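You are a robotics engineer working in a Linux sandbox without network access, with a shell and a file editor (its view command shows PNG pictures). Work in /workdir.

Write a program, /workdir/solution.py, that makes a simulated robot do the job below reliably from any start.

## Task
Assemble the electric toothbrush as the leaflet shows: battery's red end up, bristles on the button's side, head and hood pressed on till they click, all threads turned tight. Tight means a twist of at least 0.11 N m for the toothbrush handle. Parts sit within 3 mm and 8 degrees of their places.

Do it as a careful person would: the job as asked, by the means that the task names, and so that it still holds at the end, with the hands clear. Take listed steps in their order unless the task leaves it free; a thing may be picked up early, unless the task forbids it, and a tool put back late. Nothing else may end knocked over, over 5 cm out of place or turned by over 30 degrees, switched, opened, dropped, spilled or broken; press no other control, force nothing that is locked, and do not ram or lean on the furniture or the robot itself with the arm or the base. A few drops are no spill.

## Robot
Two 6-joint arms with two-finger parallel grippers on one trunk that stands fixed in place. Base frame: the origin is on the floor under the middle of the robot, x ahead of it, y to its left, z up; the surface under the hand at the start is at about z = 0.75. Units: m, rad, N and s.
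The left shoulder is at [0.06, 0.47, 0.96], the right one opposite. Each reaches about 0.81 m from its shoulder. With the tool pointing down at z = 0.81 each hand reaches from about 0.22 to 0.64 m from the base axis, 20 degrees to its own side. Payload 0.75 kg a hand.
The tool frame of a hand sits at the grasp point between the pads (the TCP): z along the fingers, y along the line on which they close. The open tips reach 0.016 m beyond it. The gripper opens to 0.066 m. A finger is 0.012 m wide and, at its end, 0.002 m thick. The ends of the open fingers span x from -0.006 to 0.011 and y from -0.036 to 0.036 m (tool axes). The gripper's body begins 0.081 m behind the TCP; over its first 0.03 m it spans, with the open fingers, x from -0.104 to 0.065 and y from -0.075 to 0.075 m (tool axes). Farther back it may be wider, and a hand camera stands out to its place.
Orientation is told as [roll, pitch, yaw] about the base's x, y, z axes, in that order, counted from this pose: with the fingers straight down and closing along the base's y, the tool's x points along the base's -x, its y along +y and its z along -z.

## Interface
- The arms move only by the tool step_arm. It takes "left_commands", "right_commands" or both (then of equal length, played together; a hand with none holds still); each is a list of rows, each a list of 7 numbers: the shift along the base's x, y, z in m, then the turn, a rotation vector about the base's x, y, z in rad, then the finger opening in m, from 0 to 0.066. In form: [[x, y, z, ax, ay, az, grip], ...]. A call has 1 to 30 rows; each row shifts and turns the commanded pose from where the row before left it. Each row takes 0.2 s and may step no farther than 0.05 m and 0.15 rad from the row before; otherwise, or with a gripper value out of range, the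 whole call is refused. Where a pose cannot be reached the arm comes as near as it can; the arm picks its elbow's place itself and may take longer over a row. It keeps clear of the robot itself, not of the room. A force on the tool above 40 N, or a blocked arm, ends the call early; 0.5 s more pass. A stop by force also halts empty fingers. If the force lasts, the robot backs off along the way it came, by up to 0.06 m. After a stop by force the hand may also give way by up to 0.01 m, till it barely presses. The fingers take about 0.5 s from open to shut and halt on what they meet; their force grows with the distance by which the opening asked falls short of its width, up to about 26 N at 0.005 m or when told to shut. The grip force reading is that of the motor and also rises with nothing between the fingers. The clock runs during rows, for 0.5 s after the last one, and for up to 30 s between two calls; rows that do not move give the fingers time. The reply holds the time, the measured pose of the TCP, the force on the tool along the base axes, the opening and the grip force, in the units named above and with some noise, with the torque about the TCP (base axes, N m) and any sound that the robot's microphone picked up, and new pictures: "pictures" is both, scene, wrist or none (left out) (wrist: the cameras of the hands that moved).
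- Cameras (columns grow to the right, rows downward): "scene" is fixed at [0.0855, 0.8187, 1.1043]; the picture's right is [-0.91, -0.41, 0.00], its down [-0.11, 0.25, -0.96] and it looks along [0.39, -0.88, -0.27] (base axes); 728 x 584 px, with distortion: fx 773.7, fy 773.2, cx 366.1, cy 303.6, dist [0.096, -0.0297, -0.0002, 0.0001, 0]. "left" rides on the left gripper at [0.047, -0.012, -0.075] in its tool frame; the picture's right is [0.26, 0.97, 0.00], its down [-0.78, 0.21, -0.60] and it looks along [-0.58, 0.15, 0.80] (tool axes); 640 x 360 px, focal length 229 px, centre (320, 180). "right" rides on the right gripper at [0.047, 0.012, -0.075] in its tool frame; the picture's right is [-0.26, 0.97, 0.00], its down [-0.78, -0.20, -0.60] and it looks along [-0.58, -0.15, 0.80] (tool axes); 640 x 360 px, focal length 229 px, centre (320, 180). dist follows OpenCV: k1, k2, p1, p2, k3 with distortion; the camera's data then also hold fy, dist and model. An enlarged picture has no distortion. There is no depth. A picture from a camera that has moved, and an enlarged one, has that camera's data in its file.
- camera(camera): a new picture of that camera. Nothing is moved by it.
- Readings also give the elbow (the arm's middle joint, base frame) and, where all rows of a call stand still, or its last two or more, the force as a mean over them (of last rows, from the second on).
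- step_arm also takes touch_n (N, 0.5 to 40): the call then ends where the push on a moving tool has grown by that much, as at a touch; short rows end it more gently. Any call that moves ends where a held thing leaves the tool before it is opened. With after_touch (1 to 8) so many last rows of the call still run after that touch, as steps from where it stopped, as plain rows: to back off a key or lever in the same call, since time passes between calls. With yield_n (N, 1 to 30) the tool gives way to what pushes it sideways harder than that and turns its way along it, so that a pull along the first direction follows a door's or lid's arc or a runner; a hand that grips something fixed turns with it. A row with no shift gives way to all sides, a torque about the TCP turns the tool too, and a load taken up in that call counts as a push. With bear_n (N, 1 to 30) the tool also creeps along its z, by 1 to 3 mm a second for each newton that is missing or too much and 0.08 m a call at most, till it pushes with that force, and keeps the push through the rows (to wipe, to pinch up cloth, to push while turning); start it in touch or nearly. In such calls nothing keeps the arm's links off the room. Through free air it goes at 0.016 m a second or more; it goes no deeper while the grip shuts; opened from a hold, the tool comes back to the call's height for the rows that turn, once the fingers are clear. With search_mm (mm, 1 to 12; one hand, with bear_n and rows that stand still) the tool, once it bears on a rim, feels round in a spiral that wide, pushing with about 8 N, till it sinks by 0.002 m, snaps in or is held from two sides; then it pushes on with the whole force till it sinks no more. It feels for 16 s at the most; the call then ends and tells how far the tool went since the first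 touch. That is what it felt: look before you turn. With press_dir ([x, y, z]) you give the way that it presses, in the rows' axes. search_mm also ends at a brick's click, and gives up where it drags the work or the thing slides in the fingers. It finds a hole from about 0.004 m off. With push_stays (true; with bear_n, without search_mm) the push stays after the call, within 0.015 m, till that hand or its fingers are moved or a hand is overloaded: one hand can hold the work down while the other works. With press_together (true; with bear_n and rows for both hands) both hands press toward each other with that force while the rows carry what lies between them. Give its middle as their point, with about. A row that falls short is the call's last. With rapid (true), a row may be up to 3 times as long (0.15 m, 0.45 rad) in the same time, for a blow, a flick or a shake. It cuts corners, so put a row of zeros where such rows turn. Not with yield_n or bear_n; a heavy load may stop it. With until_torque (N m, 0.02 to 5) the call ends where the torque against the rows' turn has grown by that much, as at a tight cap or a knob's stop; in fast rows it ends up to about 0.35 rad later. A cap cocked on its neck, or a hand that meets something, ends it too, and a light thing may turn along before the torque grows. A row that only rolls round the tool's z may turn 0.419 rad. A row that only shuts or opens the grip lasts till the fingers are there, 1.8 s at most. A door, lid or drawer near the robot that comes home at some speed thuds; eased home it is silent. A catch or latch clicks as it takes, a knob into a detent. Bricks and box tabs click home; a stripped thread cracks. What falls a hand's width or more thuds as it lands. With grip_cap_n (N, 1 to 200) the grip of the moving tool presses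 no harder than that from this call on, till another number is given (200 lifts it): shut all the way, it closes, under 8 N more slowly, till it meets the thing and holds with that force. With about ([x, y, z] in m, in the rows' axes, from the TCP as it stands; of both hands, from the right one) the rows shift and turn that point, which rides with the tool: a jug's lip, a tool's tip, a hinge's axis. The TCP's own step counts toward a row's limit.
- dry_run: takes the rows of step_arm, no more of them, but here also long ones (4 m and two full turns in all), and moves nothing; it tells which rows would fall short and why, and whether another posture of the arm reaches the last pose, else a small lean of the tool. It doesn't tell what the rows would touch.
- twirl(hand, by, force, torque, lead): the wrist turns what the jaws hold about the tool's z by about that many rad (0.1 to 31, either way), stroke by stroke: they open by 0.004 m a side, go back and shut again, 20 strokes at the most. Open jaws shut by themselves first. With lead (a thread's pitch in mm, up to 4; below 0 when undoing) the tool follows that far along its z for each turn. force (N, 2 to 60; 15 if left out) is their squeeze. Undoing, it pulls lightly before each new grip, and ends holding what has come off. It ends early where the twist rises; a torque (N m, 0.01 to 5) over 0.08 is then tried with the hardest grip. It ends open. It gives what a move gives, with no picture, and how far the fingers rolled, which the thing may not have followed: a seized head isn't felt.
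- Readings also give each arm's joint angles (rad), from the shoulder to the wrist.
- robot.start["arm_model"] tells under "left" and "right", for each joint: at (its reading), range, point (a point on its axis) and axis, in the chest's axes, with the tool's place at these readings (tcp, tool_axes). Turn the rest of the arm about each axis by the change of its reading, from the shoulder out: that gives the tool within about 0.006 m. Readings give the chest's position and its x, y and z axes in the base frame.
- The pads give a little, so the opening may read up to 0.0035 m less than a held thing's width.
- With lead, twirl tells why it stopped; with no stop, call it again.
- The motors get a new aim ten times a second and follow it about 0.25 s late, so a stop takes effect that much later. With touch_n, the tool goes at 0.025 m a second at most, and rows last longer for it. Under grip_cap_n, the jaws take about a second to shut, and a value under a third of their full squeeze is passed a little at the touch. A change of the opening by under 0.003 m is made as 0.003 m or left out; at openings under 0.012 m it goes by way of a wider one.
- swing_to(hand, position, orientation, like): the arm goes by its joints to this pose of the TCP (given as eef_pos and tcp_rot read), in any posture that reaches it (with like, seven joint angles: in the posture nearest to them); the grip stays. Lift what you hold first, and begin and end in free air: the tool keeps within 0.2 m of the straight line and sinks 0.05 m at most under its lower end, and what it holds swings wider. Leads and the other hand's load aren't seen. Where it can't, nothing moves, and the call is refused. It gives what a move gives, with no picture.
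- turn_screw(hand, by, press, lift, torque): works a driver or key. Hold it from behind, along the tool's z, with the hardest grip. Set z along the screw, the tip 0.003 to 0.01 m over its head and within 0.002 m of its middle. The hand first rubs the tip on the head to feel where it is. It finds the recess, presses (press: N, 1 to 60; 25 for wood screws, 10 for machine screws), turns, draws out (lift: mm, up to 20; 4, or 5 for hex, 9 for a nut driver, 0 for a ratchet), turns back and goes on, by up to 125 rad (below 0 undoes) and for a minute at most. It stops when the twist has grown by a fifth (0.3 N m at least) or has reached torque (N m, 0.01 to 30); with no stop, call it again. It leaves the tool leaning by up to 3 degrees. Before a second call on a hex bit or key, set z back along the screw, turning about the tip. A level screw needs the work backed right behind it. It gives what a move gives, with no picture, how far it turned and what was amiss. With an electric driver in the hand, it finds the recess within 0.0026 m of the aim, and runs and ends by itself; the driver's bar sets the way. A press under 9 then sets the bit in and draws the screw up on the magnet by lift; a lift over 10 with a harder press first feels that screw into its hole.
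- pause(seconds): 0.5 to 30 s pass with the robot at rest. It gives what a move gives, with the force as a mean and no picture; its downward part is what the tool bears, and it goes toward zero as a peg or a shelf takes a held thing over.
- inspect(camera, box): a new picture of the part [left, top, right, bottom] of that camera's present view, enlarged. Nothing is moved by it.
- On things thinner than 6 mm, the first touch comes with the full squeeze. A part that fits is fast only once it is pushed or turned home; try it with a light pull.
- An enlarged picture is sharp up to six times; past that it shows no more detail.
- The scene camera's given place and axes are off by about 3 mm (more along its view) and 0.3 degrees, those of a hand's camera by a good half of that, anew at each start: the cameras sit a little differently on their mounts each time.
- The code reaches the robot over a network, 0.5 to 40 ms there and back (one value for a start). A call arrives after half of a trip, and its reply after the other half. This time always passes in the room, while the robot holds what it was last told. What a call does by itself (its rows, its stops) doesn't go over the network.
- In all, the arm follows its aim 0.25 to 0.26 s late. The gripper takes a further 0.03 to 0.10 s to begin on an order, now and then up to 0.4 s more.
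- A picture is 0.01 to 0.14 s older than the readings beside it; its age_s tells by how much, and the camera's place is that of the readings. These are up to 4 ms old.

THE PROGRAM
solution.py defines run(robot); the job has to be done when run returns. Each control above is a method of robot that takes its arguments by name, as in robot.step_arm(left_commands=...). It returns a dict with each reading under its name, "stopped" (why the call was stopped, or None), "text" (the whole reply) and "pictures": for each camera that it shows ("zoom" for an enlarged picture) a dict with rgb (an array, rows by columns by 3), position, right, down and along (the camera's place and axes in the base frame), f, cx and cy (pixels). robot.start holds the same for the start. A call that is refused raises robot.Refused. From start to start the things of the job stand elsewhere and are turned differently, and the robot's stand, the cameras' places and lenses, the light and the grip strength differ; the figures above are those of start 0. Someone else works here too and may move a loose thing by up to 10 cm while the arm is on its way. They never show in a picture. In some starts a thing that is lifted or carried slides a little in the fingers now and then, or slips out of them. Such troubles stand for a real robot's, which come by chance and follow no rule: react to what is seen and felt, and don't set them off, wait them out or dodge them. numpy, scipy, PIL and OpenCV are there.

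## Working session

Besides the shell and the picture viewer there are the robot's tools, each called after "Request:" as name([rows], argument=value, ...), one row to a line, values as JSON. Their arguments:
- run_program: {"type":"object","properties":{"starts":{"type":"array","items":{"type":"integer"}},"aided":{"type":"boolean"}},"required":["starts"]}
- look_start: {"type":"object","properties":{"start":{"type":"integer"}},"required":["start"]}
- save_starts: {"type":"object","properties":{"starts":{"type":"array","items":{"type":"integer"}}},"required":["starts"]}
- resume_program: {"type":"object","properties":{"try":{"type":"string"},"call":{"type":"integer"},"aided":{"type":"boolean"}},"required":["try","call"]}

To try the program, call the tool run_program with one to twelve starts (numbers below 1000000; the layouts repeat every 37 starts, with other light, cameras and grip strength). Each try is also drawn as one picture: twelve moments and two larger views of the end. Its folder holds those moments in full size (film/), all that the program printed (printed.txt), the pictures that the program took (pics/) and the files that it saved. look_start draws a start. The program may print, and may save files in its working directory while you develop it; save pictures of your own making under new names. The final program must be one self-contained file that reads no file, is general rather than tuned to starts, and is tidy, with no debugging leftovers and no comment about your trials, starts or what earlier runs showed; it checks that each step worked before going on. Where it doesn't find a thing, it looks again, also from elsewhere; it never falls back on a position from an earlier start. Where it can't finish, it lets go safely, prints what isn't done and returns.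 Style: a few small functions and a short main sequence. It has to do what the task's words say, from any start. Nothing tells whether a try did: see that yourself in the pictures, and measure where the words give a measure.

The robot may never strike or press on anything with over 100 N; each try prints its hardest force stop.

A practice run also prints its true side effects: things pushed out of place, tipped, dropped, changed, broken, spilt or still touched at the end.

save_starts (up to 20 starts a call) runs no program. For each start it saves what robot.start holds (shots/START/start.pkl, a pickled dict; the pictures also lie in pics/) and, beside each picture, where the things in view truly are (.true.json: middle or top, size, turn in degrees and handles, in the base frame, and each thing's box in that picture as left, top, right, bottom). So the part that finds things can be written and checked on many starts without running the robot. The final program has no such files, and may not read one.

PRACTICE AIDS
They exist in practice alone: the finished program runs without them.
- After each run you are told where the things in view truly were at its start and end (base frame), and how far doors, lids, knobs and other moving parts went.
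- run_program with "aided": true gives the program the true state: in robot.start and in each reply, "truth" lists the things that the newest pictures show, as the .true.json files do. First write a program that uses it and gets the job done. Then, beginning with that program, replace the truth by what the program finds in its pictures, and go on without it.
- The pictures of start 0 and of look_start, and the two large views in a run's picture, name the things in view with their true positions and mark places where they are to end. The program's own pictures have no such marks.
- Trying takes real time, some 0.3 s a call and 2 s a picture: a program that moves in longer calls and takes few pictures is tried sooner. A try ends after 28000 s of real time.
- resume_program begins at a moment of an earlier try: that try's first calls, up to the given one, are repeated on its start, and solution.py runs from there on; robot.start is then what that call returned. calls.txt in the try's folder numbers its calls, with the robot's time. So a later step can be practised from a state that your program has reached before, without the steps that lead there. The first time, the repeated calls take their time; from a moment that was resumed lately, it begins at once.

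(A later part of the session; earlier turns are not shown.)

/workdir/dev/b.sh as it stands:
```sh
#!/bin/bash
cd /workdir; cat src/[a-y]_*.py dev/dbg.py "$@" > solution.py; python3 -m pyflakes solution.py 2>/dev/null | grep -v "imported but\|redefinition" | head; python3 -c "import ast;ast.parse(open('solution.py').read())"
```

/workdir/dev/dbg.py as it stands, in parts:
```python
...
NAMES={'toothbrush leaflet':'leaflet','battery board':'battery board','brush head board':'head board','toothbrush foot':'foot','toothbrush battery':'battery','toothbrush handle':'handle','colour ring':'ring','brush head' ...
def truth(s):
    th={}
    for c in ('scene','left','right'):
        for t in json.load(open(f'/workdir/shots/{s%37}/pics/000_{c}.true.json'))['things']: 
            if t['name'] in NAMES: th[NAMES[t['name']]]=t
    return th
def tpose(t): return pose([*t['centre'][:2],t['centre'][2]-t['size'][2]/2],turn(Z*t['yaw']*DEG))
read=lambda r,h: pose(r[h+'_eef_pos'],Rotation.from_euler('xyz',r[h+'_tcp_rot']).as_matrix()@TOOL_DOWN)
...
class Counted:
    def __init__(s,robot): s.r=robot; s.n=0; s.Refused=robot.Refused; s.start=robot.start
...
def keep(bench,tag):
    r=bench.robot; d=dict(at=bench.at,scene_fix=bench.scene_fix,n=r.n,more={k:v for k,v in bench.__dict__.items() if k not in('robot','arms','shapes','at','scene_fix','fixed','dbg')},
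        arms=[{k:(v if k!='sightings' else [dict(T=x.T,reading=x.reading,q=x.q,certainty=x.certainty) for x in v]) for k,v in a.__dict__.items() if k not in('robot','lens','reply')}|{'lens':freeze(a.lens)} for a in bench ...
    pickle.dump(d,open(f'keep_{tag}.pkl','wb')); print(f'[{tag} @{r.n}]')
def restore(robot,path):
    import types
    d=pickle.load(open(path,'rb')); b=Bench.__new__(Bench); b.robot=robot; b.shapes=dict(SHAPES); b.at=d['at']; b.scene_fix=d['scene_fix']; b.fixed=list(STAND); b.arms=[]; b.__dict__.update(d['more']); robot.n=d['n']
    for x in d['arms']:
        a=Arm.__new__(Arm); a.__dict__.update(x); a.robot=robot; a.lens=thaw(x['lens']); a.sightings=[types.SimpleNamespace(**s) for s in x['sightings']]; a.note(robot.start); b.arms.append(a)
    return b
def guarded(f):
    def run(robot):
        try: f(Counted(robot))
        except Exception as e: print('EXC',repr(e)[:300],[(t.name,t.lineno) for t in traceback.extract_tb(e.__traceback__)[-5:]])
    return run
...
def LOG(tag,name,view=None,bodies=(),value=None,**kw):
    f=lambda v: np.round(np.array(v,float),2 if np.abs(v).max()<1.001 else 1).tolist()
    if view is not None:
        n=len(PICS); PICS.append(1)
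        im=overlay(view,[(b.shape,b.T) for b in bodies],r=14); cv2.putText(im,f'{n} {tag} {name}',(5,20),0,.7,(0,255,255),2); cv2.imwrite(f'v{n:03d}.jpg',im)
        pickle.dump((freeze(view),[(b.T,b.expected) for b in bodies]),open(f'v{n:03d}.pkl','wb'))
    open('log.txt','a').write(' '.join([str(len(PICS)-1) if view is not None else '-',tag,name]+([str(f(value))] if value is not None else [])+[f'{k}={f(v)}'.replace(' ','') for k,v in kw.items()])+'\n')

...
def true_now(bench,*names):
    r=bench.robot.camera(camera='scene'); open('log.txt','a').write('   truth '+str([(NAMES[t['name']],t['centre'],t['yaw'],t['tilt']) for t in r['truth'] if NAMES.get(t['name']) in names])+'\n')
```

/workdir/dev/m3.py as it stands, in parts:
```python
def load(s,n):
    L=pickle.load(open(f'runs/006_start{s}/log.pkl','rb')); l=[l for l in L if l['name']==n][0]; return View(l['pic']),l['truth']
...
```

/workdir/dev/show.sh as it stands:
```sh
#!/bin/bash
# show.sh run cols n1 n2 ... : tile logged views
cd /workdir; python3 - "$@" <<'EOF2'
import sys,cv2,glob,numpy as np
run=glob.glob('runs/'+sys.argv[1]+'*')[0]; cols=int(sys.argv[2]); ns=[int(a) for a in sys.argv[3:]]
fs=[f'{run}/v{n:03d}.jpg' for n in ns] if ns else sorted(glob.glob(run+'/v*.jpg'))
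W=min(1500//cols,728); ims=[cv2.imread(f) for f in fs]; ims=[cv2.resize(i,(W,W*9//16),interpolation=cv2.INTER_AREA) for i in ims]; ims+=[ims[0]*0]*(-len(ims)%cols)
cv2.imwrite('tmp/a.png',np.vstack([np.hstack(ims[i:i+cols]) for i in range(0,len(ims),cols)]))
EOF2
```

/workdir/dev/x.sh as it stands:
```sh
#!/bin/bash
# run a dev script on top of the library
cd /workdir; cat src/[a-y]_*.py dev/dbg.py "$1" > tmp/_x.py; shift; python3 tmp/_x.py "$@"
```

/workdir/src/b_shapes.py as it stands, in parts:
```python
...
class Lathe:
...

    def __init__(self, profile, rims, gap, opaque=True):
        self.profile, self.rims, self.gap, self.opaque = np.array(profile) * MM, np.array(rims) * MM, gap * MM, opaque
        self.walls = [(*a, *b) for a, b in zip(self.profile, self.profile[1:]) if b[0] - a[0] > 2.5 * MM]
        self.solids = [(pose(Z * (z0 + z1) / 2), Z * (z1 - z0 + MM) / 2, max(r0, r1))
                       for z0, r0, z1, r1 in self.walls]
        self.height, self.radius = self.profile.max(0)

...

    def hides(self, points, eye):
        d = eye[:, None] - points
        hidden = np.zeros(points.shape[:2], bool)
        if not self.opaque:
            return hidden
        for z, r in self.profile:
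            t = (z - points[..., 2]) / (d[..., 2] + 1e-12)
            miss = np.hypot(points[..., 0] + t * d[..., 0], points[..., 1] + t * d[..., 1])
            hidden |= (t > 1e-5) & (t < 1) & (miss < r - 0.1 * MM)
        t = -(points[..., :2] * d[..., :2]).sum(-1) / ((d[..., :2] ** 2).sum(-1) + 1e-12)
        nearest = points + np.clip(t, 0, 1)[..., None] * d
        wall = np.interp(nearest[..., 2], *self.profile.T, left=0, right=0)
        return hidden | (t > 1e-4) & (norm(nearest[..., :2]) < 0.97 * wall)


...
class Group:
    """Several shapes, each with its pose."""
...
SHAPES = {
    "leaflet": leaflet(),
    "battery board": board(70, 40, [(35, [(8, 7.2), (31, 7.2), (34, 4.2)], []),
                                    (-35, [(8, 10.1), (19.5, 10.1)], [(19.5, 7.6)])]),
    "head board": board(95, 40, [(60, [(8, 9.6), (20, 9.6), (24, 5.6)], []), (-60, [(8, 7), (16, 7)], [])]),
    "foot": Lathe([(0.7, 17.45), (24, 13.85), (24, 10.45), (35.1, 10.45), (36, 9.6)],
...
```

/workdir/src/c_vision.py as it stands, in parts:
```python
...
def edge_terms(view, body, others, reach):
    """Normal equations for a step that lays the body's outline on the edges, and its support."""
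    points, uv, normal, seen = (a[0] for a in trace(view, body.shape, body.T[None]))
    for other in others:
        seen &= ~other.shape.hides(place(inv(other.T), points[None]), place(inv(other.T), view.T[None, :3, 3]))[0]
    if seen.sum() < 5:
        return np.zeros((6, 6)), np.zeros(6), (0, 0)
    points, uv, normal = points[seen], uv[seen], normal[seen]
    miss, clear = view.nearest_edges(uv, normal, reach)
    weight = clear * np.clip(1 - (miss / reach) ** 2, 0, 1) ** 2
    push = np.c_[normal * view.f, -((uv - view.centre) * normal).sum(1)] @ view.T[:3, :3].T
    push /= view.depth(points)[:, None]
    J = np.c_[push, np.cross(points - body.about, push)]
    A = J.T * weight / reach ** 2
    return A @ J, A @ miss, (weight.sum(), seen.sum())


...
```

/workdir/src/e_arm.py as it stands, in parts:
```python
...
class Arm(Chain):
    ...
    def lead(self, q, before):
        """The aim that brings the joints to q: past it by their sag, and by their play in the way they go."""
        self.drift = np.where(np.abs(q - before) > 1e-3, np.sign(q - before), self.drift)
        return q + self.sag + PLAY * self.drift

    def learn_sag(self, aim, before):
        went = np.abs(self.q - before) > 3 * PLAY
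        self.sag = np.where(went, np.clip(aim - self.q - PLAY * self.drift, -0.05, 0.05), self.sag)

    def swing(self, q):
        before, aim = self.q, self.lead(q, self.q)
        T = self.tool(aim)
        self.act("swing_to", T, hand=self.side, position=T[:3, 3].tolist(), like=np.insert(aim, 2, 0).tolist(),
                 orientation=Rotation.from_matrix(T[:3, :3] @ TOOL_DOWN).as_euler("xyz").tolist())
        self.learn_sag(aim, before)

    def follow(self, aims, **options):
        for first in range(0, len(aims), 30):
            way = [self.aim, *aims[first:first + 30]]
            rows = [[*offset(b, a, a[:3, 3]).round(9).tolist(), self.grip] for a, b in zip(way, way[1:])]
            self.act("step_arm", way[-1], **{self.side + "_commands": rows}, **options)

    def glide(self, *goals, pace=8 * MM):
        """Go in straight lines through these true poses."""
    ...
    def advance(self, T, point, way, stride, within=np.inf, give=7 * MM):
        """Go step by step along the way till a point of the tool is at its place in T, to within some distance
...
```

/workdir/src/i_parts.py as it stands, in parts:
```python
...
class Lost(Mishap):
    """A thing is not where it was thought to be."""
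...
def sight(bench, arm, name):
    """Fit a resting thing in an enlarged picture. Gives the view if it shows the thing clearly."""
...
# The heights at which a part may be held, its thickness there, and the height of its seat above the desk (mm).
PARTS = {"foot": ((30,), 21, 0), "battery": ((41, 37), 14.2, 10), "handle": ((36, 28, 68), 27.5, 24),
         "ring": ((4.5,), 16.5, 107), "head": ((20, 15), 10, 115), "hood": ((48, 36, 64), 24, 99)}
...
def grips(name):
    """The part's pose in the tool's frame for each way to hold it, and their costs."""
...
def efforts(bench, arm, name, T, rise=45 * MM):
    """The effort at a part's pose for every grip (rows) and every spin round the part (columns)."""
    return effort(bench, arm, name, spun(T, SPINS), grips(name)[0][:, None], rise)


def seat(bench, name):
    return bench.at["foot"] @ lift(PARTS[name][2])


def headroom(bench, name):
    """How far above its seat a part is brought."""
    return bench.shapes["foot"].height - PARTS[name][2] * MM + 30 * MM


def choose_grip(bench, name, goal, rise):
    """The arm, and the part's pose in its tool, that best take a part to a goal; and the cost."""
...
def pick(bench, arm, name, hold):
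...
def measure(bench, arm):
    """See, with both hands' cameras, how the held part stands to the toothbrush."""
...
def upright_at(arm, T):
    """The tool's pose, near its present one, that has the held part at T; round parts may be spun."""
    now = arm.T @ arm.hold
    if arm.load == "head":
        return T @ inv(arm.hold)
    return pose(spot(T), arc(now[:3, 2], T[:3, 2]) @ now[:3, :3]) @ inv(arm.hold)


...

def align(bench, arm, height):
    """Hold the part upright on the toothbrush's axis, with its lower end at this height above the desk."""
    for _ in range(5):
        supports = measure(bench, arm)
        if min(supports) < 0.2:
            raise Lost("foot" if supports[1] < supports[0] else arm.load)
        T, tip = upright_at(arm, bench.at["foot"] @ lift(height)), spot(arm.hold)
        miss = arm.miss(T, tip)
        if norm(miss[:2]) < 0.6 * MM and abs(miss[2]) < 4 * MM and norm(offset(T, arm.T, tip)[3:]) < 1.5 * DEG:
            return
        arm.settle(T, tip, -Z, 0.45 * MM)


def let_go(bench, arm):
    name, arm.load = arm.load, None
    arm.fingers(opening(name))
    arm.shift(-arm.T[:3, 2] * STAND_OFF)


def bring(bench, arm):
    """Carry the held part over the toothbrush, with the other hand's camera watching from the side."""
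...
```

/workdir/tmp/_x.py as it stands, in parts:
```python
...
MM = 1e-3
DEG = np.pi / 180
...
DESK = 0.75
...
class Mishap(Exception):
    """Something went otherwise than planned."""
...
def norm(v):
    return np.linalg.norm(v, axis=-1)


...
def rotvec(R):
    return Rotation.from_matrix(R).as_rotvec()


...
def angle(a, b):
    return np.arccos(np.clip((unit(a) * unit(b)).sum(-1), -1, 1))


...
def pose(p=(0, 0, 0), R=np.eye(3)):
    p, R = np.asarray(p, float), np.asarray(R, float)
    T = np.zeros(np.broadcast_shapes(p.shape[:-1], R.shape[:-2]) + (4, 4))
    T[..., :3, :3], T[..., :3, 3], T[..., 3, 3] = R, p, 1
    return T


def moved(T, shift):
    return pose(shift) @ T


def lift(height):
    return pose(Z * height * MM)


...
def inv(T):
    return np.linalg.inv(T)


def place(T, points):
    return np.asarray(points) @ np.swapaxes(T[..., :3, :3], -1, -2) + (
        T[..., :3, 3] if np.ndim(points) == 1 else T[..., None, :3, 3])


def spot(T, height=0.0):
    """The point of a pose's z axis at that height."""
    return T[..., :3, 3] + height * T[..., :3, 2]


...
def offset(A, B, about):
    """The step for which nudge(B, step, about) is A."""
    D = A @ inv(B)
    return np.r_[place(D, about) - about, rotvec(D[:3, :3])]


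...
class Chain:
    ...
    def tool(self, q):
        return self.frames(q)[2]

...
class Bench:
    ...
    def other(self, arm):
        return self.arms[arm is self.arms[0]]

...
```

View /workdir/start0/pics/000_scene.png

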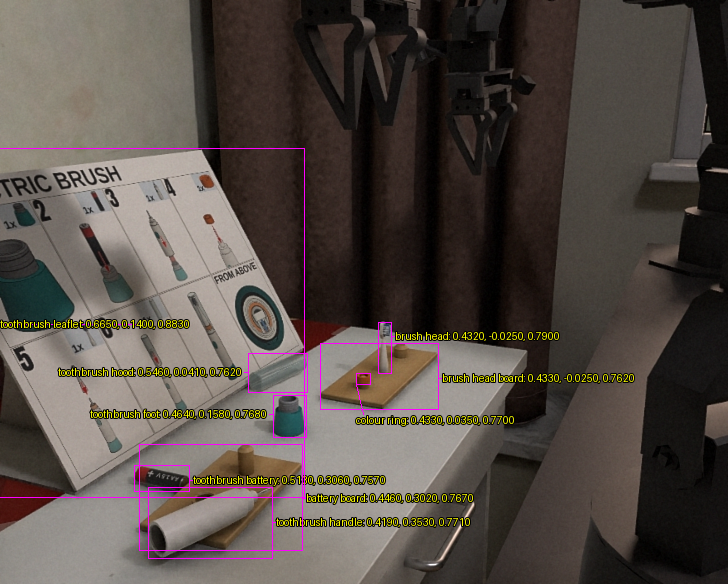

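```bash
cd /workdir && python3 - <<'EOF'
import re
p='src/b_shapes.py'; s=open(p).read()
s=s.replace('''    def __init__(self, profile, rims, gap, opaque=True):
        self.profile, self.rims, self.gap, self.opaque = np.array(profile) * MM, np.array(rims) * MM, gap * MM, opaque
''','''    def __init__(self, profile, rims, gap):
        self.profile, self.rims, self.gap = np.array(profile) * MM, np.array(rims) * MM, gap * MM
''')
s=s.replace('''    def hides(self, points, eye):
        d = eye[:, None] - points
        hidden = np.zeros(points.shape[:2], bool)
        if not self.opaque:
            return hidden
''','''    def wall(self, z):
        return np.interp(z, *self.profile.T, left=0, right=0)

    def hides(self, points, eye):
        d = eye[:, None] - points
        hidden = norm(points[..., :2]) < 0.97 * np.minimum(*(self.wall(points[..., 2] + dz * MM) for dz in (-0.3, 0.3)))
''')
s=s.replace('''        wall = np.interp(nearest[..., 2], *self.profile.T, left=0, right=0)
        return hidden | (t > 1e-4) & (norm(nearest[..., :2]) < 0.97 * wall)''','''        return hidden | (t > 1e-4) & (norm(nearest[..., :2]) < 0.97 * self.wall(nearest[..., 2]))''')
open(p,'w').write(s)
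p='src/i_parts.py'; s=open(p).read()
s=s.replace('"battery": ((41, 37), 14.2, 10), "handle": ((36, 28, 68), 27.5, 24)','"battery": ((41, 37), 14.2, 6), "handle": ((33, 26, 70), 27.5, 24)')
a=s.index('def align('); b=s.index('def let_go(')
s=s[:a]+'''def over_axis(bench, arm, height):
    """The tool's pose that has the held part upright on the toothbrush's axis, this high above the desk (mm)."""
    return upright_at(arm, bench.at["foot"] @ lift(height))


def tip_height(arm):
    return (spot(arm.T @ arm.hold)[2] - DESK) / MM


def hover(bench, arm, height):
    """Bring the held part's lower end down to this height on the toothbrush's axis, by sight."""
    for _ in range(4):
        supports = measure(bench, arm)
        if min(supports) < 0.2:
            raise Lost("foot" if supports[1] < supports[0] else arm.load)
        T, tip = over_axis(bench, arm, height), spot(arm.hold)
        miss, tilt = arm.miss(T, tip), norm(offset(T, arm.T, tip)[3:])
        if norm(miss[:2]) < 2 * MM and abs(miss[2]) < 4 * MM and tilt < 1.5 * DEG:
            return
        arm.glide(moved(T, Z * 24 * MM), moved(T, Z * 10 * MM))
        arm.advance(T, tip, -Z, 3 * MM, give=15 * MM)


def sink(bench, arm, height, give=9 * MM):
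    """Lower the held part along the toothbrush's axis. Gives the height that its end gets to."""
    arm.advance(over_axis(bench, arm, height), spot(arm.hold), -Z, 3 * MM, give=give)
    return tip_height(arm)


def raise_to(bench, arm, height):
    arm.advance(over_axis(bench, arm, height), spot(arm.hold), Z, 4 * MM, give=30 * MM)


def thread_on(bench, arm, top):
    """Get the held part's lower end past the toothbrush's top."""
    for _ in range(5):
        hover(bench, arm, top + 9)
        if sink(bench, arm, top - 7) < top - 4.5:
            return
        raise_to(bench, arm, top + 9)
    raise Mishap(f"the {arm.load} does not go on")


def add_to_toothbrush(bench, name, T=None):
    stack = bench.shapes["foot"]
    T = lift(PARTS[name][2]) if T is None else T
    members = getattr(stack, "members", [(stack, pose())]) + [(SHAPES[name], T)]
    bench.shapes["foot"] = Group(members, max(stack.height, T[2, 3] + SHAPES[name].height) / MM, stack.radius / MM)


'''+s[b:]
open(p,'w').write(s)
p='dev/dbg.py'; s=open(p).read()
s=s.replace("d=dict(at=bench.at,scene_fix","d=dict(members=[(next(k for k in SHAPES if SHAPES[k] is m),T) for m,T in getattr(bench.shapes['foot'],'members',[])[1:]],at=bench.at,scene_fix")
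s=s.replace("b.arms.append(a)\n","b.arms.append(a)\n    for n,T in d.get('members',[]): add_to_toothbrush(b,n,T)\n")
s+='''
def say(*a): open('log.txt','a').write('   '+' '.join(str(x) for x in a)+'\\n')
def which(robot): return min(range(37),key=lambda s: sum(norm(np.array(t['centre'])-truth(s).get(NAMES[t['name']],t)['centre']) for t in robot.start.get('truth',[]) if t['name'] in NAMES and 'board' in t['name'] or 'leaflet' in t['name']))
def tail(r): return r['text'].split('chest axes')[-1][58:500].replace('\\n',' ')
'''
open(p,'w').write(s)
EOF
cat > dev/e10.py <<'EOF'
def fetch(bench,name):
    cost,arm,hold=choose_grip(bench,name,seat(bench,name),headroom(bench,name)); say('grip',name,arm and arm.side,round(cost,2),arm and round(angle(hold[:3,2],-Z)/DEG))
    pick(bench,arm,name,hold); bring(bench,arm); return arm
def main(robot):
    bench=restore(robot,f'/workdir/runs/013_start{START}/keep_survey.pkl')
    arm=fetch(bench,'battery'); thread_on(bench,arm,36); say('sunk',sink(bench,arm,12)); let_go(bench,arm); add_to_toothbrush(bench,'battery'); true_now(bench,'foot','battery'); keep(bench,'battery')
    arm=fetch(bench,'handle'); keep(bench,'brought'); thread_on(bench,arm,56); say('sunk',sink(bench,arm,42)); measure(bench,arm);  say('sunk',sink(bench,arm,24)); measure(bench,arm); true_now(bench,'foot','handle'); keep(bench,'down')
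    let_go(bench,arm); add_to_toothbrush(bench,'handle'); true_now(bench,'foot','handle'); keep(bench,'handle')
run=guarded(main)
EOF
echo "START=49" > tmp/s.py; dev/b.sh tmp/s.py dev/e10.py
cat > dev/t.py <<'EOF'
for s in range(37):
    th=truth(s); f=np.array(th['foot']['centre']); L=tpose(th['leaflet'])
    print(s,f[:2].round(2),round(norm(f[:2]-(.06,.47)),2),round(norm(f[:2]-(.06,-.47)),2),[ (place(inv(L),th[n]['centre'])[:2]*1e3).round().astype(int).tolist() for n in ('foot','battery board','head board') if n in th],round(th['leaflet']['yaw']), end=' | ' if s%2==0 else '\n')
EOF
dev/x.sh dev/t.py
```

```text
0 [0.46 0.16] 0.51 0.75 [[-18, -201], [-162, -219], [165, -232]] -90 | 1 [0.38 0.06] 0.51 0.62 [[25, -188], [-160, -195], [215, -225]] -90
2 [0.48 0.13] 0.54 0.73 [[-9, -176], [-174, -195], [192, -209]] -91 | 3 [0.43 0.1 ] 0.52 0.68 [[-24, -188], [-170, -226], [115, -211]] -90
4 [0.5  0.15] 0.55 0.76 [[-7, -165], [-160, -195], [210, -188]] -90 | 5 [ 0.37 -0.04] 0.6 0.53 [[35, -182], [-150, -182], [179, -175]] -87
6 [0.42 0.07] 0.54 0.64 [[-44, -138], [-236, -198], [128, -192]] -91 | 7 [0.44 0.16] 0.49 0.74 [[-24, -172], [-160, -195], [167, -210]] -90
8 [0.39 0.07] 0.52 0.63 [[-23, -162], [-216, -173], [148, -201]] -88 | 9 [0.37 0.1 ] 0.48 0.65 [[25, -137], [-143, -203], [193, -180]] -92
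10 [ 0.48 -0.02] 0.64 0.61 [[-33, -158], [-212, -202], [152, -171]] -90 | 11 [0.55 0.2 ] 0.56 0.83 [[-39, -144], [-185, -185], [127, -211]] -87
12 [ 0.52 -0.01] 0.66 0.65 [[2, -150], [-150, -204], [142, -196]] -90 | 13 [0.38 0.05] 0.53 0.61 [[-101, -180], [-276, -196], [90, -178]] -92
14 [0.4  0.17] 0.46 0.73 [[19, -160], [-148, -228], [158, -217]] -90 | 15 [0.44 0.05] 0.56 0.64 [[25, -173], [-143, -180], [187, -167]] -91
16 [ 0.48 -0.02] 0.65 0.62 [[-29, -178], [-212, -180], [140, -194]] -89 | 17 [ 0.32 -0.01] 0.55 0.52 [[2, -199], [-160, -224], [153, -175]] -90
18 [0.5  0.07] 0.6 0.7 [[19, -161], [-194, -229], [211, -181]] -90 | 19 [0.41 0.11] 0.5 0.68 [[26, -146], [-179, -199], [174, -224]] -91
20 [0.49 0.02] 0.62 0.66 [[15, -175], [-175, -244], [195, -240]] -90 | 21 [0.4  0.04] 0.55 0.61 [[-8, -153], [-139, -184], [154, -190]] -93
22 [0.49 0.17] 0.53 0.77 [[28, -161], [-108, -183], [184, -185]] -92 | 23 [0.38 0.02] 0.55 0.59 [[-75, -168], [-222, -196], [172, -167]] -90
24 [0.36 0.05] 0.52 0.6 [[-30, -196], [-198, -228], [175, -209]] -91 | 25 [0.42 0.15] 0.48 0.72 [[-8, -194], [-164, -189], [142, -214]] -90
26 [0.44 0.05] 0.57 0.65 [[25, -169], [-167, -189], [224, -187]] -89 | 27 [ 0.5 -0. ] 0.64 0.64 [[-8, -168], [-162, -241], [141, -202]] -90
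28 [0.39 0.07] 0.52 0.63 [[40, -172], [-168, -219], [216, -232]] -90 | 29 [0.45 0.04] 0.58 0.64 [[-4, -155], [-148, -168], [188, -207]] -89
30 [0.39 0.16] 0.45 0.72 [[-101, -161], [-224, -215], [57, -178]] -91 | 31 [0.41 0.12] 0.49 0.69 [[16, -157], [-136, -209], [197, -222]] -90
32 [0.37 0.09] 0.49 0.64 [[-2, -196], [-143, -194], [142, -208]] -90 | 33 [0.4  0.15] 0.47 0.7 [[-6, -163], [-195, -187], [184, -229]] -91
34 [0.36 0.1 ] 0.48 0.64 [[-2, -199], [-196, -171], [196, -229]] -90 | 35 [0.33 0.1 ] 0.46 0.63 [[-12, -182], [-131, -211], [170, -195]] -90
36 [0.38 0.21] 0.42 0.75 [[-46, -179], [-166, -217], [119, -195]] -90 | 
```

Request:
resume_program(try="013_start49", call=27, aided=true)

```text
start 49: the program ran to its end; ended at 123 s after 94 calls; force stops 0; side effects: tb handle is still touched; picture: runs/022_start49/film.png
truly, at the start (base frame, m): toothbrush foot middle [0.515, -0.012, 0.768], turned -79.0 degrees; toothbrush battery middle [0.429, 0.125, 0.783], turned -31.0 degrees; colour ring middle [0.474, -0.092, 0.77], turned -94.0 degrees; toothbrush handle middle [0.481, 0.13, 0.771], turned -130.0 degrees; brush head middle [0.469, -0.152, 0.79], turned -94.0 degrees; toothbrush hood middle [0.507, -0.153, 0.77], turned -111.0 degrees; battery board middle [0.461, 0.14, 0.767], turned -118.0 degrees; brush head board middle [0.47, -0.152, 0.762], turned -94.0 degrees; toothbrush leaflet middle [0.665, -0.01, 0.883], turned -90.0 degrees; right desk drawer middle [0.49, -0.003, 0.649], slid to 0.0 (shut 0.0, open 0.35)
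truly, at the end (base frame, m): toothbrush foot middle [0.513, -0.013, 0.768], turned -79.0 degrees; toothbrush battery middle [0.513, -0.013, 0.781], turned -76.0 degrees; colour ring middle [0.474, -0.092, 0.77], turned -94.0 degrees; toothbrush handle middle [0.481, 0.13, 0.839], turned -121.0 degrees; brush head middle [0.469, -0.152, 0.79], turned -94.0 degrees; toothbrush hood middle [0.507, -0.153, 0.77], turned -111.0 degrees; battery board middle [0.461, 0.14, 0.767], turned -118.0 degrees; toothbrush leaflet middle [0.665, -0.01, 0.883], turned -90.0 degrees; right desk drawer middle [0.49, -0.003, 0.649], slid to 0.0 (shut 0.0, open 0.35); brush head board middle [0.47, -0.152, 0.762], turned -94.0 degrees; crumpled tissue middle [0.722, 0.319, 0.757], its own corners [[0.655, 0.332, 0.76], [0.708, 0.255, 0.758], [0.788, 0.299, 0.756], [0.753, 0.386, 0.755]], 74% lying open; USB plug middle [0.866, 0.246, 0.758], turned 82.0 degrees; hair tie middle [0.785, 0.415, 0.752]
truly, parts that move: right desk drawer slides from 0 (shut) to 350 (open) mm: 0 at the start, 0 to 0 on the way, 0 at the end
[battery @94]
EXC Mishap('the left arm refused a move: it found no way there; nothing moved') [('bring', 1410), ('travel', 843), ('swing', 661), ('_act2', 1498), ('act', 643)]
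```

```bash
cd /workdir && cat runs/022_start49/log.txt; tail -5 runs/022_start49/calls.txt | cut -c1-400
```

```text
   grip battery right 1.45 35
0 sight battery 0.59
   adv 10.6/3.1 5.5/1.7 0.6/0.2 0.6/0.7 0.6/0.7 0.5/1.0
   adv 4.2/1.7 1.3/0.4 -0.9/0.5
- grasp battery miss=[0.2,-0.3,1.0] turn=[-0.14,0.12,0.31]
- gap battery gap=12.7 force=32.5
   adv 7.3/0.4 4.6/0.5 4.8/0.7 5.1/2.1 -0.1/1.0
   adv 29.2/0.8 28.0/2.0 17.1/0.8 12.7/0.7 2.6/1.2 -0.8/1.3
1 load battery 0.54 change=[0.82,-0.75,-0.24,-0.17,0.05,-0.02]
2 measure battery [0.56, 0.6]
3 measure battery [0.56, 0.6] change=[0.08,0.04,-0.36,0.07,-0.39,-0.01] off=[4.2,-2.6,61.8] tilt=[-0.02,-0.43]
   adv 9.9/2.5 7.7/0.6 3.4/1.7 -3.2/2.7
4 measure battery [0.58, 0.66]
5 measure battery [0.58, 0.66] change=[0.78,0.47,0.74,-0.06,0.75,0.02] off=[-1.6,-1.9,41.1] tilt=[0.45,0.58]
   adv 10.6/1.9 5.5/2.6 -0.5/3.1
6 measure battery [0.61, 0.66]
7 measure battery [0.61, 0.66] change=[-0.92,0.14,-0.56,0.16,-0.07,-0.09] off=[-0.7,-3.1,44.7] tilt=[0.17,0.71]
   adv 9.9/2.0 4.1/3.4 0.6/1.6 -1.0/0.7
8 measure battery [0.58, 0.66]
9 measure battery [0.58, 0.66] change=[0.59,-0.39,0.1,0.14,-0.35,-0.07] off=[0.6,-0.6,43.9] tilt=[-0.3,0.67]
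   adv 12.0/1.2 9.9/1.0 6.9/0.8 3.4/0.6 1.9/2.3 0.2/2.3
   adv 12.2/0.2 12.2/0.5 10.9/0.6 9.7/0.9 6.0/1.0 1.5/1.7 0.4/2.1
   sunk 12.059276956919662
   truth [('foot', [0.513, -0.013, 0.768], -79.0, 0), ('battery', [0.513, -0.013, 0.781], -76.0, 0)]
   grip handle left 2.69 70
10 sight handle 0.65
   adv 10.3/1.3 5.7/0.6 0.8/0.9 -0.4/0.8
   adv 5.7/0.4 1.7/1.1 -0.8/0.6
- grasp handle miss=[0.15,-0.23,0.97] turn=[0.25,-0.36,-0.45]
- gap handle gap=25.9 force=32.7
   adv 8.1/0.4 7.9/1.7 6.4/1.4 4.4/0.9 4.0/1.5 1.9/1.1 -0.2/0.7
   adv 25.3/0.6 16.1/1.1 7.0/1.1 -2.5/2.1
116 119.6 s step_arm
117 120.4 s step_arm
118 121.3 s step_arm
119 122.0 s step_arm
120 123.0 s swing_to
```

```bash
cd /workdir && python3 - <<'EOF'
p='src/e_arm.py'; s=open(p).read()
a=s.index('    def swing(self, q):'); b=s.index('    def follow(')
s=s[:a]+'''    def swing(self, q):
        """Go to a posture with all joints together."""
        before, aim = self.q, self.lead(q, self.q)
        way = self.tool(np.linspace(before, aim, 400))
        step = np.maximum(norm(np.diff(way[:, :3, 3], axis=0)) / 0.035, norm(rotvec((way[1:] @ inv(way[:-1]))[:, :3, :3])) / 0.12)
        marks = np.linspace(0, step.sum(), int(step.sum()) + 2)[:-1]
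        self.follow([*way[np.searchsorted(np.cumsum(step), marks)], way[-1]])
        LOG('swing', self.side, before=before, to=q, off=self.q - q)
        if np.abs(self.q - q).max() > 0.2:
            raise Mishap(f"the {self.side} arm took another posture")
        self.learn_sag(aim, before)

'''+s[b:]
open(p,'w').write(s)
EOF
cat > dev/e10.py <<'EOF'
def fetch(bench,name):
    cost,arm,hold=choose_grip(bench,name,seat(bench,name),headroom(bench,name)); say('grip',name,arm and arm.side,round(cost,2),arm and round(angle(hold[:3,2],-Z)/DEG))
    pick(bench,arm,name,hold); bring(bench,arm); return arm
def main(robot):
    bench=restore(robot,f'/workdir/runs/022_start49/keep_battery.pkl')
    arm=fetch(bench,'handle'); keep(bench,'brought'); thread_on(bench,arm,56); say('sunk',sink(bench,arm,42)); measure(bench,arm);  say('sunk',sink(bench,arm,24)); measure(bench,arm); true_now(bench,'foot','handle'); keep(bench,'down')
    let_go(bench,arm); add_to_toothbrush(bench,'handle'); true_now(bench,'foot','handle'); keep(bench,'handle')
run=guarded(main)
EOF
dev/b.sh dev/e10.py
```

```text
(no output)
```

Request:
resume_program(try="022_start49", call=94, aided=true)

```text
start 49: the program ran to its end; ended at 164 s after 68 calls; force stops 0; side effects: none; picture: runs/023_start49/film.png
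truly, at the start (base frame, m): toothbrush foot middle [0.515, -0.012, 0.768], turned -79.0 degrees; toothbrush battery middle [0.429, 0.125, 0.783], turned -31.0 degrees; colour ring middle [0.474, -0.092, 0.77], turned -94.0 degrees; toothbrush handle middle [0.481, 0.13, 0.771], turned -130.0 degrees; brush head middle [0.469, -0.152, 0.79], turned -94.0 degrees; toothbrush hood middle [0.507, -0.153, 0.77], turned -111.0 degrees; battery board middle [0.461, 0.14, 0.767], turned -118.0 degrees; brush head board middle [0.47, -0.152, 0.762], turned -94.0 degrees; toothbrush leaflet middle [0.665, -0.01, 0.883], turned -90.0 degrees; right desk drawer middle [0.49, -0.003, 0.649], slid to 0.0 (shut 0.0, open 0.35)
truly, at the end (base frame, m): toothbrush foot middle [0.515, -0.014, 0.768], turned -79.0 degrees; colour ring middle [0.474, -0.092, 0.77], turned -94.0 degrees; toothbrush handle middle [0.515, -0.014, 0.833], turned 147.0 degrees; brush head middle [0.469, -0.152, 0.79], turned -94.0 degrees; toothbrush hood middle [0.507, -0.153, 0.77], turned -111.0 degrees; brush head board middle [0.47, -0.152, 0.762], turned -94.0 degrees; battery board middle [0.461, 0.14, 0.767], turned -118.0 degrees; right desk drawer middle [0.49, -0.003, 0.649], slid to 0.0 (shut 0.0, open 0.35); toothbrush leaflet middle [0.665, -0.01, 0.883], turned -90.0 degrees; crumpled tissue middle [0.722, 0.319, 0.757], its own corners [[0.655, 0.332, 0.76], [0.708, 0.255, 0.758], [0.788, 0.299, 0.756], [0.753, 0.386, 0.755]], 74% lying open
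truly, parts that move: right desk drawer slides from 0 (shut) to 350 (open) mm: 0 at the start, 0 to 0 on the way, 0 at the end
[brought @128]
[down @159]
[handle @162]
```

```bash
cd /workdir && cat runs/023_start49/log.txt
```

```text
   grip handle left 2.69 70
- swing right before=[0.9,0.8,1.2,-0.5,0.7,1.0] to=[0.2,-0.4,1.8,0.0,1.5,0.2] off=[0.0,-0.03,0.01,-0.01,0.01,-0.0]
- swing left before=[0.6,0.6,2.1,-0.8,-0.8,-1.1] to=[0.6,0.5,2.1,-0.8,-0.8,-1.0] off=[0.0,0.0,0.0,0.01,0.0,-0.01]
- swing left before=[0.6,0.5,2.1,-0.8,-0.8,-1.1] to=[0.8,0.7,1.5,-0.3,0.7,-2.8] off=[0.0,-0.0,0.0,0.0,-0.01,0.0]
0 sight handle 0.65
   adv 9.9/0.3 5.8/0.7 0.3/0.6
   adv 3.7/0.2 1.7/0.4 0.6/1.0 0.6/1.2 0.1/1.3 -0.0/2.0 -0.1/2.0 -0.8/0.7
- grasp handle miss=[-0.9,0.29,0.49] turn=[0.17,0.42,-0.17]
- gap handle gap=26.2 force=32.6
   adv 8.4/0.4 8.4/1.2 8.5/3.0 8.9/5.0 3.6/1.9 -0.2/0.4
   adv 27.6/0.8 20.6/0.1 13.0/0.2 4.7/0.5 -0.6/0.9
- swing left before=[0.7,0.7,1.4,-0.3,0.8,-2.8] to=[0.7,0.7,1.3,-0.3,0.8,-2.9] off=[-0.0,0.0,0.01,-0.0,0.0,0.0]
- swing left before=[0.7,0.7,1.3,-0.3,0.8,-2.9] to=[0.9,0.7,1.5,1.0,-0.4,-0.8] off=[-0.0,0.0,-0.0,0.01,0.0,-0.01]
- swing left before=[0.9,0.7,1.5,1.0,-0.4,-0.9] to=[0.9,0.8,1.5,0.9,-0.5,-0.7] off=[-0.0,-0.0,0.0,-0.01,0.0,0.02]
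- swing right before=[0.2,-0.4,1.8,-0.0,1.5,0.2] to=[0.6,0.5,2.0,-0.6,-0.6,0.3] off=[0.01,0.01,0.02,0.0,-0.01,-0.0]
1 load handle 0.55 change=[0.5,-1.7,0.9,0.9,-1.5,-0.0]
2 measure handle [0.64, 0.61]
3 measure handle [0.64, 0.61] change=[-0.2,-0.12,0.92,0.06,0.01,-0.16] off=[2.6,-4.2,88.3] tilt=[-0.85,-0.19]
   adv 6.0/1.0 6.5/1.2 4.1/1.3 1.7/1.3 -1.0/1.1
4 measure handle [0.66, 0.58]
5 measure handle [0.66, 0.58] change=[0.1,0.9,-1.4,-0.0,-0.3,-0.2] off=[0.2,1.6,63.9] tilt=[-0.34,0.3]
   adv 10.0/2.3 5.9/2.1 1.6/1.4 0.8/1.2 0.3/0.5
   adv 5.6/0.7 1.9/0.9 0.2/1.1
   sunk 41.83360890778442
6 measure handle [0.67, 0.64]
7 measure handle [0.67, 0.64] change=[-0.14,-0.26,-0.32,0.01,-0.07,0.06] off=[-0.7,-1.3,42.6] tilt=[-0.26,0.01]
   adv 15.0/0.9 11.1/0.6 8.3/0.5 5.2/0.3 5.2/0.6 5.1/1.3 5.4/2.0 5.4/2.5
   sunk 29.006483678056803
8 measure handle [0.65, 0.62]
9 measure handle [0.65, 0.62] change=[0.4,-0.2,0.3,0.0,1.3,-0.1] off=[-0.1,-0.2,29.2] tilt=[-0.02,0.23]
   truth [('foot', [0.515, -0.014, 0.768], -79.0, 0), ('handle', [0.515, -0.014, 0.833], 147.0, 0)]
   truth [('foot', [0.515, -0.014, 0.768], -79.0, 0), ('handle', [0.515, -0.014, 0.833], 147.0, 0)]
```

```bash
cd /workdir && dev/show.sh 023 2 8 9
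```

```text
(no output)
```

View /workdir/tmp/a.png

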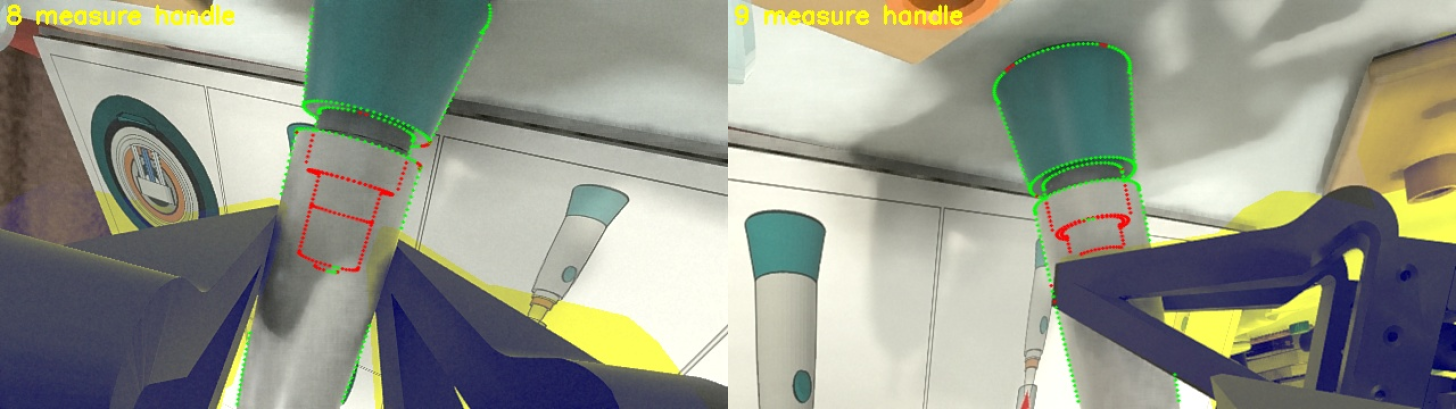

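```bash
cd /workdir && cat >> dev/dbg.py <<'EOF'
def resume(robot):
    import os
    q=np.r_[tuple(np.delete(robot.start[s+'_joint angles'],2) for s in('left','right'))]
    for f in sorted(glob.glob('/workdir/runs/*/keep_*.pkl'),key=os.path.getmtime,reverse=True):
        d=pickle.load(open(f,'rb'))
        if np.abs(np.r_[d['arms'][0]['q'],d['arms'][1]['q']]-q).max()<.0021: print('from',f[14:]); return restore(robot,f)
EOF
sed -i "s/        LOG('swing'.*//" src/e_arm.py && python3 - <<'EOF'
p='/workdir/src/e_arm.py'; s=open(p).read(); s=s.replace("way[-1]])\n\n        if","way[-1]])\n        if"); open(p,'w').write(s)
p='/workdir/src/c_vision.py'; s=open(p).read()
s=s.replace("""    for other in others:
        seen &= ~other.shape.hides(place(inv(other.T), points[None]), place(inv(other.T), view.T[None, :3, 3]))[0]
""","""    for other in others:
        seen &= ~other.shape.hides(place(inv(other.T), points[None]), place(inv(other.T), view.T[None, :3, 3]))[0]
""")
open(p,'w').write(s)
EOF
cat > dev/e10.py <<'EOF'
def fetch(bench,name):
    cost,arm,hold=choose_grip(bench,name,seat(bench,name),headroom(bench,name)); say('grip',name,arm and arm.side,round(cost,2),arm and round(angle(hold[:3,2],-Z)/DEG))
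    pick(bench,arm,name,hold); bring(bench,arm); return arm
def main(robot):
    bench=resume(robot)
    arm=fetch(bench,'battery'); thread_on(bench,arm,36); say('sunk',sink(bench,arm,12)); let_go(bench,arm); add_to_toothbrush(bench,'battery'); true_now(bench,'foot','battery'); keep(bench,'battery')
    arm=fetch(bench,'handle'); keep(bench,'brought'); thread_on(bench,arm,56); say('sunk',sink(bench,arm,42)); measure(bench,arm);  say('sunk',sink(bench,arm,29.5)); true_now(bench,'foot','handle'); keep(bench,'down')
    let_go(bench,arm); add_to_toothbrush(bench,'handle',lift(29)); true_now(bench,'foot','handle'); keep(bench,'handle')
run=guarded(main)
EOF
dev/b.sh dev/e10.py
```

```text
(no output)
```

Request:
resume_program(try="013_start37", call=27, aided=true)

```text
start 37: the program ran to its end; ended at 43 s after 0 calls; force stops 0; side effects: none; picture: runs/024_start37/film.png
truly, at the start (base frame, m): toothbrush foot middle [0.464, 0.158, 0.768], turned -78.0 degrees; toothbrush battery middle [0.513, 0.306, 0.757], turned -89.0 degrees; colour ring middle [0.433, 0.035, 0.77], turned -90.0 degrees; toothbrush handle middle [0.419, 0.353, 0.771], turned 163.0 degrees; brush head middle [0.432, -0.025, 0.79], turned -90.0 degrees; toothbrush hood middle [0.546, 0.041, 0.762], turned 170.0 degrees; brush head board middle [0.433, -0.025, 0.762], turned -90.0 degrees; battery board middle [0.446, 0.302, 0.767], turned -87.0 degrees; toothbrush leaflet middle [0.665, 0.14, 0.883], turned -90.0 degrees; right desk drawer middle [0.49, 0.147, 0.649], slid to 0.0 (shut 0.0, open 0.35)
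truly, at the end (base frame, m): toothbrush foot middle [0.464, 0.158, 0.768], turned -78.0 degrees; toothbrush battery middle [0.513, 0.306, 0.757], turned -89.0 degrees; colour ring middle [0.433, 0.035, 0.77], turned -90.0 degrees; toothbrush handle middle [0.419, 0.353, 0.771], turned 163.0 degrees; brush head middle [0.432, -0.025, 0.79], turned -90.0 degrees; toothbrush hood middle [0.546, 0.041, 0.762], turned 170.0 degrees; battery board middle [0.446, 0.302, 0.767], turned -87.0 degrees
truly, parts that move: right desk drawer slides from 0 (shut) to 350 (open) mm: 0 at the start, 0 to 0 on the way, 0 at the end; left desk drawer slides from 0 (shut) to 350 (open) mm: 0 at the start, 0 to 0 on the way, 0 at the end
EXC AttributeError("'NoneType' object has no attribute 'at'") [('run', 1476), ('main', 1527), ('fetch', 1523), ('seat', 1245)]
```

```bash
cd /workdir && cat runs/024_start37/log.txt
```

```text
cat: runs/024_start37/log.txt: No such file or directory
```

```bash
cd /workdir && tail -3 runs/013_start37/calls.txt; sed -n 25,29p runs/013_start37/calls.txt; cat > dev/t.py <<'EOF'
for s in (37,42,49,52):
    d=pickle.load(open(f'runs/013_start{s}/keep_survey.pkl','rb')); print(d['n'],d['arms'][0]['q'],d['arms'][1]['q'])
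EOF
dev/x.sh dev/t.py
python3 - <<'EOF'
p='/workdir/dev/dbg.py'; s=open(p).read()
a=s.index('def resume(robot):')
s=s[:a]+'''def resume(robot):
    import os
    q=np.r_[tuple(np.delete(robot.start[s+'_joint angles'],2) for s in('left','right'))]; best=[]
    for f in sorted(glob.glob('/workdir/runs/*/keep_*.pkl'),key=os.path.getmtime,reverse=True)[:60]:
        d=pickle.load(open(f,'rb'))
        best.append((np.abs(np.r_[d['arms'][0]['q'],d['arms'][1]['q']]-q).sum()+len(best)*1e-6,f))
    e,f=min(best); print('from',f[14:],round(e,3)); return restore(robot,f)
'''
open(p,'w').write(s)
EOF
dev/b.sh dev/e10.py
```

```text
49 103.9 s swing_to
50 103.9 s inspect
51 107.1 s swing_to
25 40.5 s camera
26 42.9 s swing_to
27 42.9 s camera
28 74.9 s swing_to
29 74.9 s inspect
27 [ 0.199 -0.37   1.751  0.003  1.499  0.19 ] [ 0.201 -0.353  1.756 -0.002  1.499  0.204]
27 [ 0.195 -0.356  1.747  0.005  1.51   0.201] [ 0.199 -0.363  1.752  0.005  1.499  0.201]
27 [ 0.197 -0.361  1.752  0.002  1.503  0.194] [ 0.199 -0.361  1.745  0.     1.515  0.195]
26 [ 0.201 -0.337  1.752  0.005  1.503  0.197] [ 0.194 -0.349  1.751  0.002  1.501  0.197]
```

Request:
resume_program(try="013_start37", call=27, aided=true)

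```text
start 37: the program ran to its end; ended at 43 s after 0 calls; force stops 0; side effects: none; picture: runs/025_start37/film.png
truly, at the start (base frame, m): toothbrush foot middle [0.464, 0.158, 0.768], turned -78.0 degrees; toothbrush battery middle [0.513, 0.306, 0.757], turned -89.0 degrees; colour ring middle [0.433, 0.035, 0.77], turned -90.0 degrees; toothbrush handle middle [0.419, 0.353, 0.771], turned 163.0 degrees; brush head middle [0.432, -0.025, 0.79], turned -90.0 degrees; toothbrush hood middle [0.546, 0.041, 0.762], turned 170.0 degrees; brush head board middle [0.433, -0.025, 0.762], turned -90.0 degrees; battery board middle [0.446, 0.302, 0.767], turned -87.0 degrees; toothbrush leaflet middle [0.665, 0.14, 0.883], turned -90.0 degrees; right desk drawer middle [0.49, 0.147, 0.649], slid to 0.0 (shut 0.0, open 0.35)
truly, at the end (base frame, m): toothbrush foot middle [0.464, 0.158, 0.768], turned -78.0 degrees; toothbrush battery middle [0.513, 0.306, 0.757], turned -89.0 degrees; colour ring middle [0.433, 0.035, 0.77], turned -90.0 degrees; toothbrush handle middle [0.419, 0.353, 0.771], turned 163.0 degrees; brush head middle [0.432, -0.025, 0.79], turned -90.0 degrees; toothbrush hood middle [0.546, 0.041, 0.762], turned 170.0 degrees; battery board middle [0.446, 0.302, 0.767], turned -87.0 degrees
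truly, parts that move: right desk drawer slides from 0 (shut) to 350 (open) mm: 0 at the start, 0 to 0 on the way, 0 at the end
from 013_start37/keep_survey.pkl 0.016
EXC AttributeError("'NoneType' object has no attribute 'fingers'") [('run', 1476), ('main', 1528), ('fetch', 1525), ('pick', 1279)]
```

```bash
cd /workdir && cat runs/025_start37/log.txt
```

```text
   grip battery None inf None
```

```bash
cd /workdir && cat > dev/t.py <<'EOF'
th=truth(0)
for n in('battery','handle','hood'): print(th[n])
class R:
    Refused=KeyError
r=R(); r.start=pickle.load(open('shots/0/start.pkl','rb')); b=restore(r,'runs/013_start37/keep_survey.pkl')
for n in('battery','handle','hood'):
    print(n,spot(b.at[n]),b.at[n][:3,2])
    for arm in b.arms:
        t=efforts(b,arm,n,b.at[n]); p=efforts(b,arm,n,seat(b,n),.06)
        H=grips(n)[0]; tl=np.round(np.arctan2(-H[:,0,2],-H[:,2,2])/DEG)
        print(arm.side,'take',{int(k):round(t[tl==k].min(),1) for k in np.unique(tl) if t[tl==k].min()<9},'put',{int(k):round(p[tl==k].min(),1) for k in np.unique(tl) if p[tl==k].min()<9})
EOF
dev/x.sh dev/t.py | sed 's/np.float64//g'
```

```text
{'name': 'toothbrush battery', 'centre': [0.513, 0.306, 0.757], 'size': [0.014, 0.014, 0.05], 'yaw': -89.0, 'tilt': 90, 'foot_top_z': [0.747, 0.767]}
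{'name': 'toothbrush handle', 'centre': [0.419, 0.353, 0.771], 'size': [0.028, 0.028, 0.108], 'yaw': 163.0, 'tilt': 91, 'foot_top_z': [0.754, 0.788]}
{'name': 'toothbrush hood', 'centre': [0.546, 0.041, 0.762], 'size': [0.024, 0.024, 0.084], 'yaw': 170.0, 'tilt': 90, 'foot_top_z': [0.746, 0.779]}
battery [0.486 0.306 0.757] [ 0.999  0.023 -0.03 ]
left take {-90: (0.9)} put {-55: (1.2), -45: (0.5), -30: (0.3), 0: (0.0), 20: (0.2), 35: (0.7), 45: (0.8), 55: (1.0), 62: (0.2), 70: (0.1)}
right take {} put {62: (6.8)}
handle [0.438 0.404 0.77 ] [-0.377 -0.926  0.018]
left take {-90: (0.2), -70: (0.5), -55: (0.9), -45: (1.2), 45: (0.8), 55: (0.5), 62: (0.4), 70: (0.3), 80: (0.2), 90: (0.3)} put {-70: (0.9), -55: (0.7), -45: (0.5), -30: (0.3), 0: (0.0), 20: (0.0), 35: (0.6), 45: (0.7), 55: (0.9), 62: (0.1), 70: (0.0), 80: (0.0), 90: (0.0)}
right take {} put {-70: (2.8), -55: (2.1), 55: (1.7), 62: (2.1), 70: (2.4), 80: (0.9)}
hood [ 0.539 -0.003  0.765] [ 0.181  0.983 -0.028]
left take {-90: (0.5), -70: (0.5), -55: (1.5), 62: (1.1), 70: (0.5), 80: (0.6), 90: (0.8)} put {-90: (1.1), -70: (0.9), -55: (0.7), -45: (0.5), -30: (0.3), 0: (0.0), 20: (0.0), 35: (0.4), 45: (0.7), 55: (0.9), 62: (1.1), 70: (0.1), 80: (0.0), 90: (0.0)}
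right take {} put {-90: (0.9), -70: (1.9), -55: (1.5), 55: (1.3), 62: (1.4), 70: (1.9), 80: (1.2), 90: (0.1)}
```

Request:
resume_program(try="013_start42", call=27, aided=true)

```text
start 42: the program ran to its end; ended at 164 s after 133 calls; force stops 0; side effects: none; picture: runs/026_start42/film.png
truly, at the start (base frame, m): toothbrush foot middle [0.369, -0.039, 0.768], turned -75.0 degrees; toothbrush battery middle [0.357, 0.152, 0.783], turned 74.0 degrees; colour ring middle [0.384, -0.124, 0.77], turned -90.0 degrees; toothbrush handle middle [0.33, 0.083, 0.771], turned -3.0 degrees; brush head middle [0.383, -0.184, 0.79], turned -90.0 degrees; toothbrush hood middle [0.299, -0.263, 0.762], turned -7.0 degrees; toothbrush leaflet middle [0.549, 0.005, 0.883], turned -87.0 degrees; battery board middle [0.359, 0.145, 0.767], turned -85.0 degrees; brush head board middle [0.384, -0.184, 0.762], turned -90.0 degrees; hand soap pump middle [0.726, -0.186, 0.937], slid to -0.0 (shut 0.0, open 0.013); hand soap bottle collar middle [0.734, -0.193, 0.836], turned -132.0 degrees; pointed cap middle [0.727, -0.065, 0.841], turned -90.0 degrees; hand soap bottle middle [0.734, -0.193, 0.828], turned -132.0 degrees; round cap middle [0.733, -0.099, 0.829], turned -82.0 degrees; saline bottle middle [0.727, -0.065, 0.787], turned -90.0 degrees; cooling lotion bottle middle [0.733, -0.099, 0.788], turned -82.0 degrees
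truly, at the end (base frame, m): toothbrush foot middle [0.367, -0.034, 0.768], turned -75.0 degrees; toothbrush battery middle [0.367, -0.034, 0.781], turned 14.0 degrees; colour ring middle [0.384, -0.124, 0.77], turned -90.0 degrees; toothbrush handle middle [0.367, -0.034, 0.833], turned 128.0 degrees; brush head middle [0.383, -0.184, 0.79], turned -90.0 degrees; toothbrush hood middle [0.299, -0.263, 0.762], turned -7.0 degrees; battery board middle [0.359, 0.145, 0.767], turned -85.0 degrees; brush head board middle [0.384, -0.184, 0.762], turned -90.0 degrees; toothbrush leaflet middle [0.549, 0.005, 0.883], turned -87.0 degrees; pointed cap middle [0.727, -0.065, 0.841], turned -90.0 degrees; saline bottle middle [0.727, -0.065, 0.787], turned -90.0 degrees; round cap middle [0.733, -0.099, 0.829], turned -82.0 degrees; cooling lotion bottle middle [0.733, -0.099, 0.788], turned -82.0 degrees; leather pouch middle [0.753, 0.098, 0.789]; crumpled tissue middle [0.622, 0.319, 0.757], its own corners [[0.555, 0.332, 0.76], [0.608, 0.255, 0.758], [0.688, 0.299, 0.756], [0.653, 0.386, 0.755]], 74% lying open; hand soap bottle middle [0.734, -0.193, 0.828], turned -132.0 degrees
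truly, parts that move: hand soap pump slides from 0 (shut) to 13 (open) mm: -0 at the start, -0 to -0 on the way, -0 at the end
from 013_start42/keep_survey.pkl 0.017
[battery @101]
[brought @132]
[down @157]
[handle @160]
```

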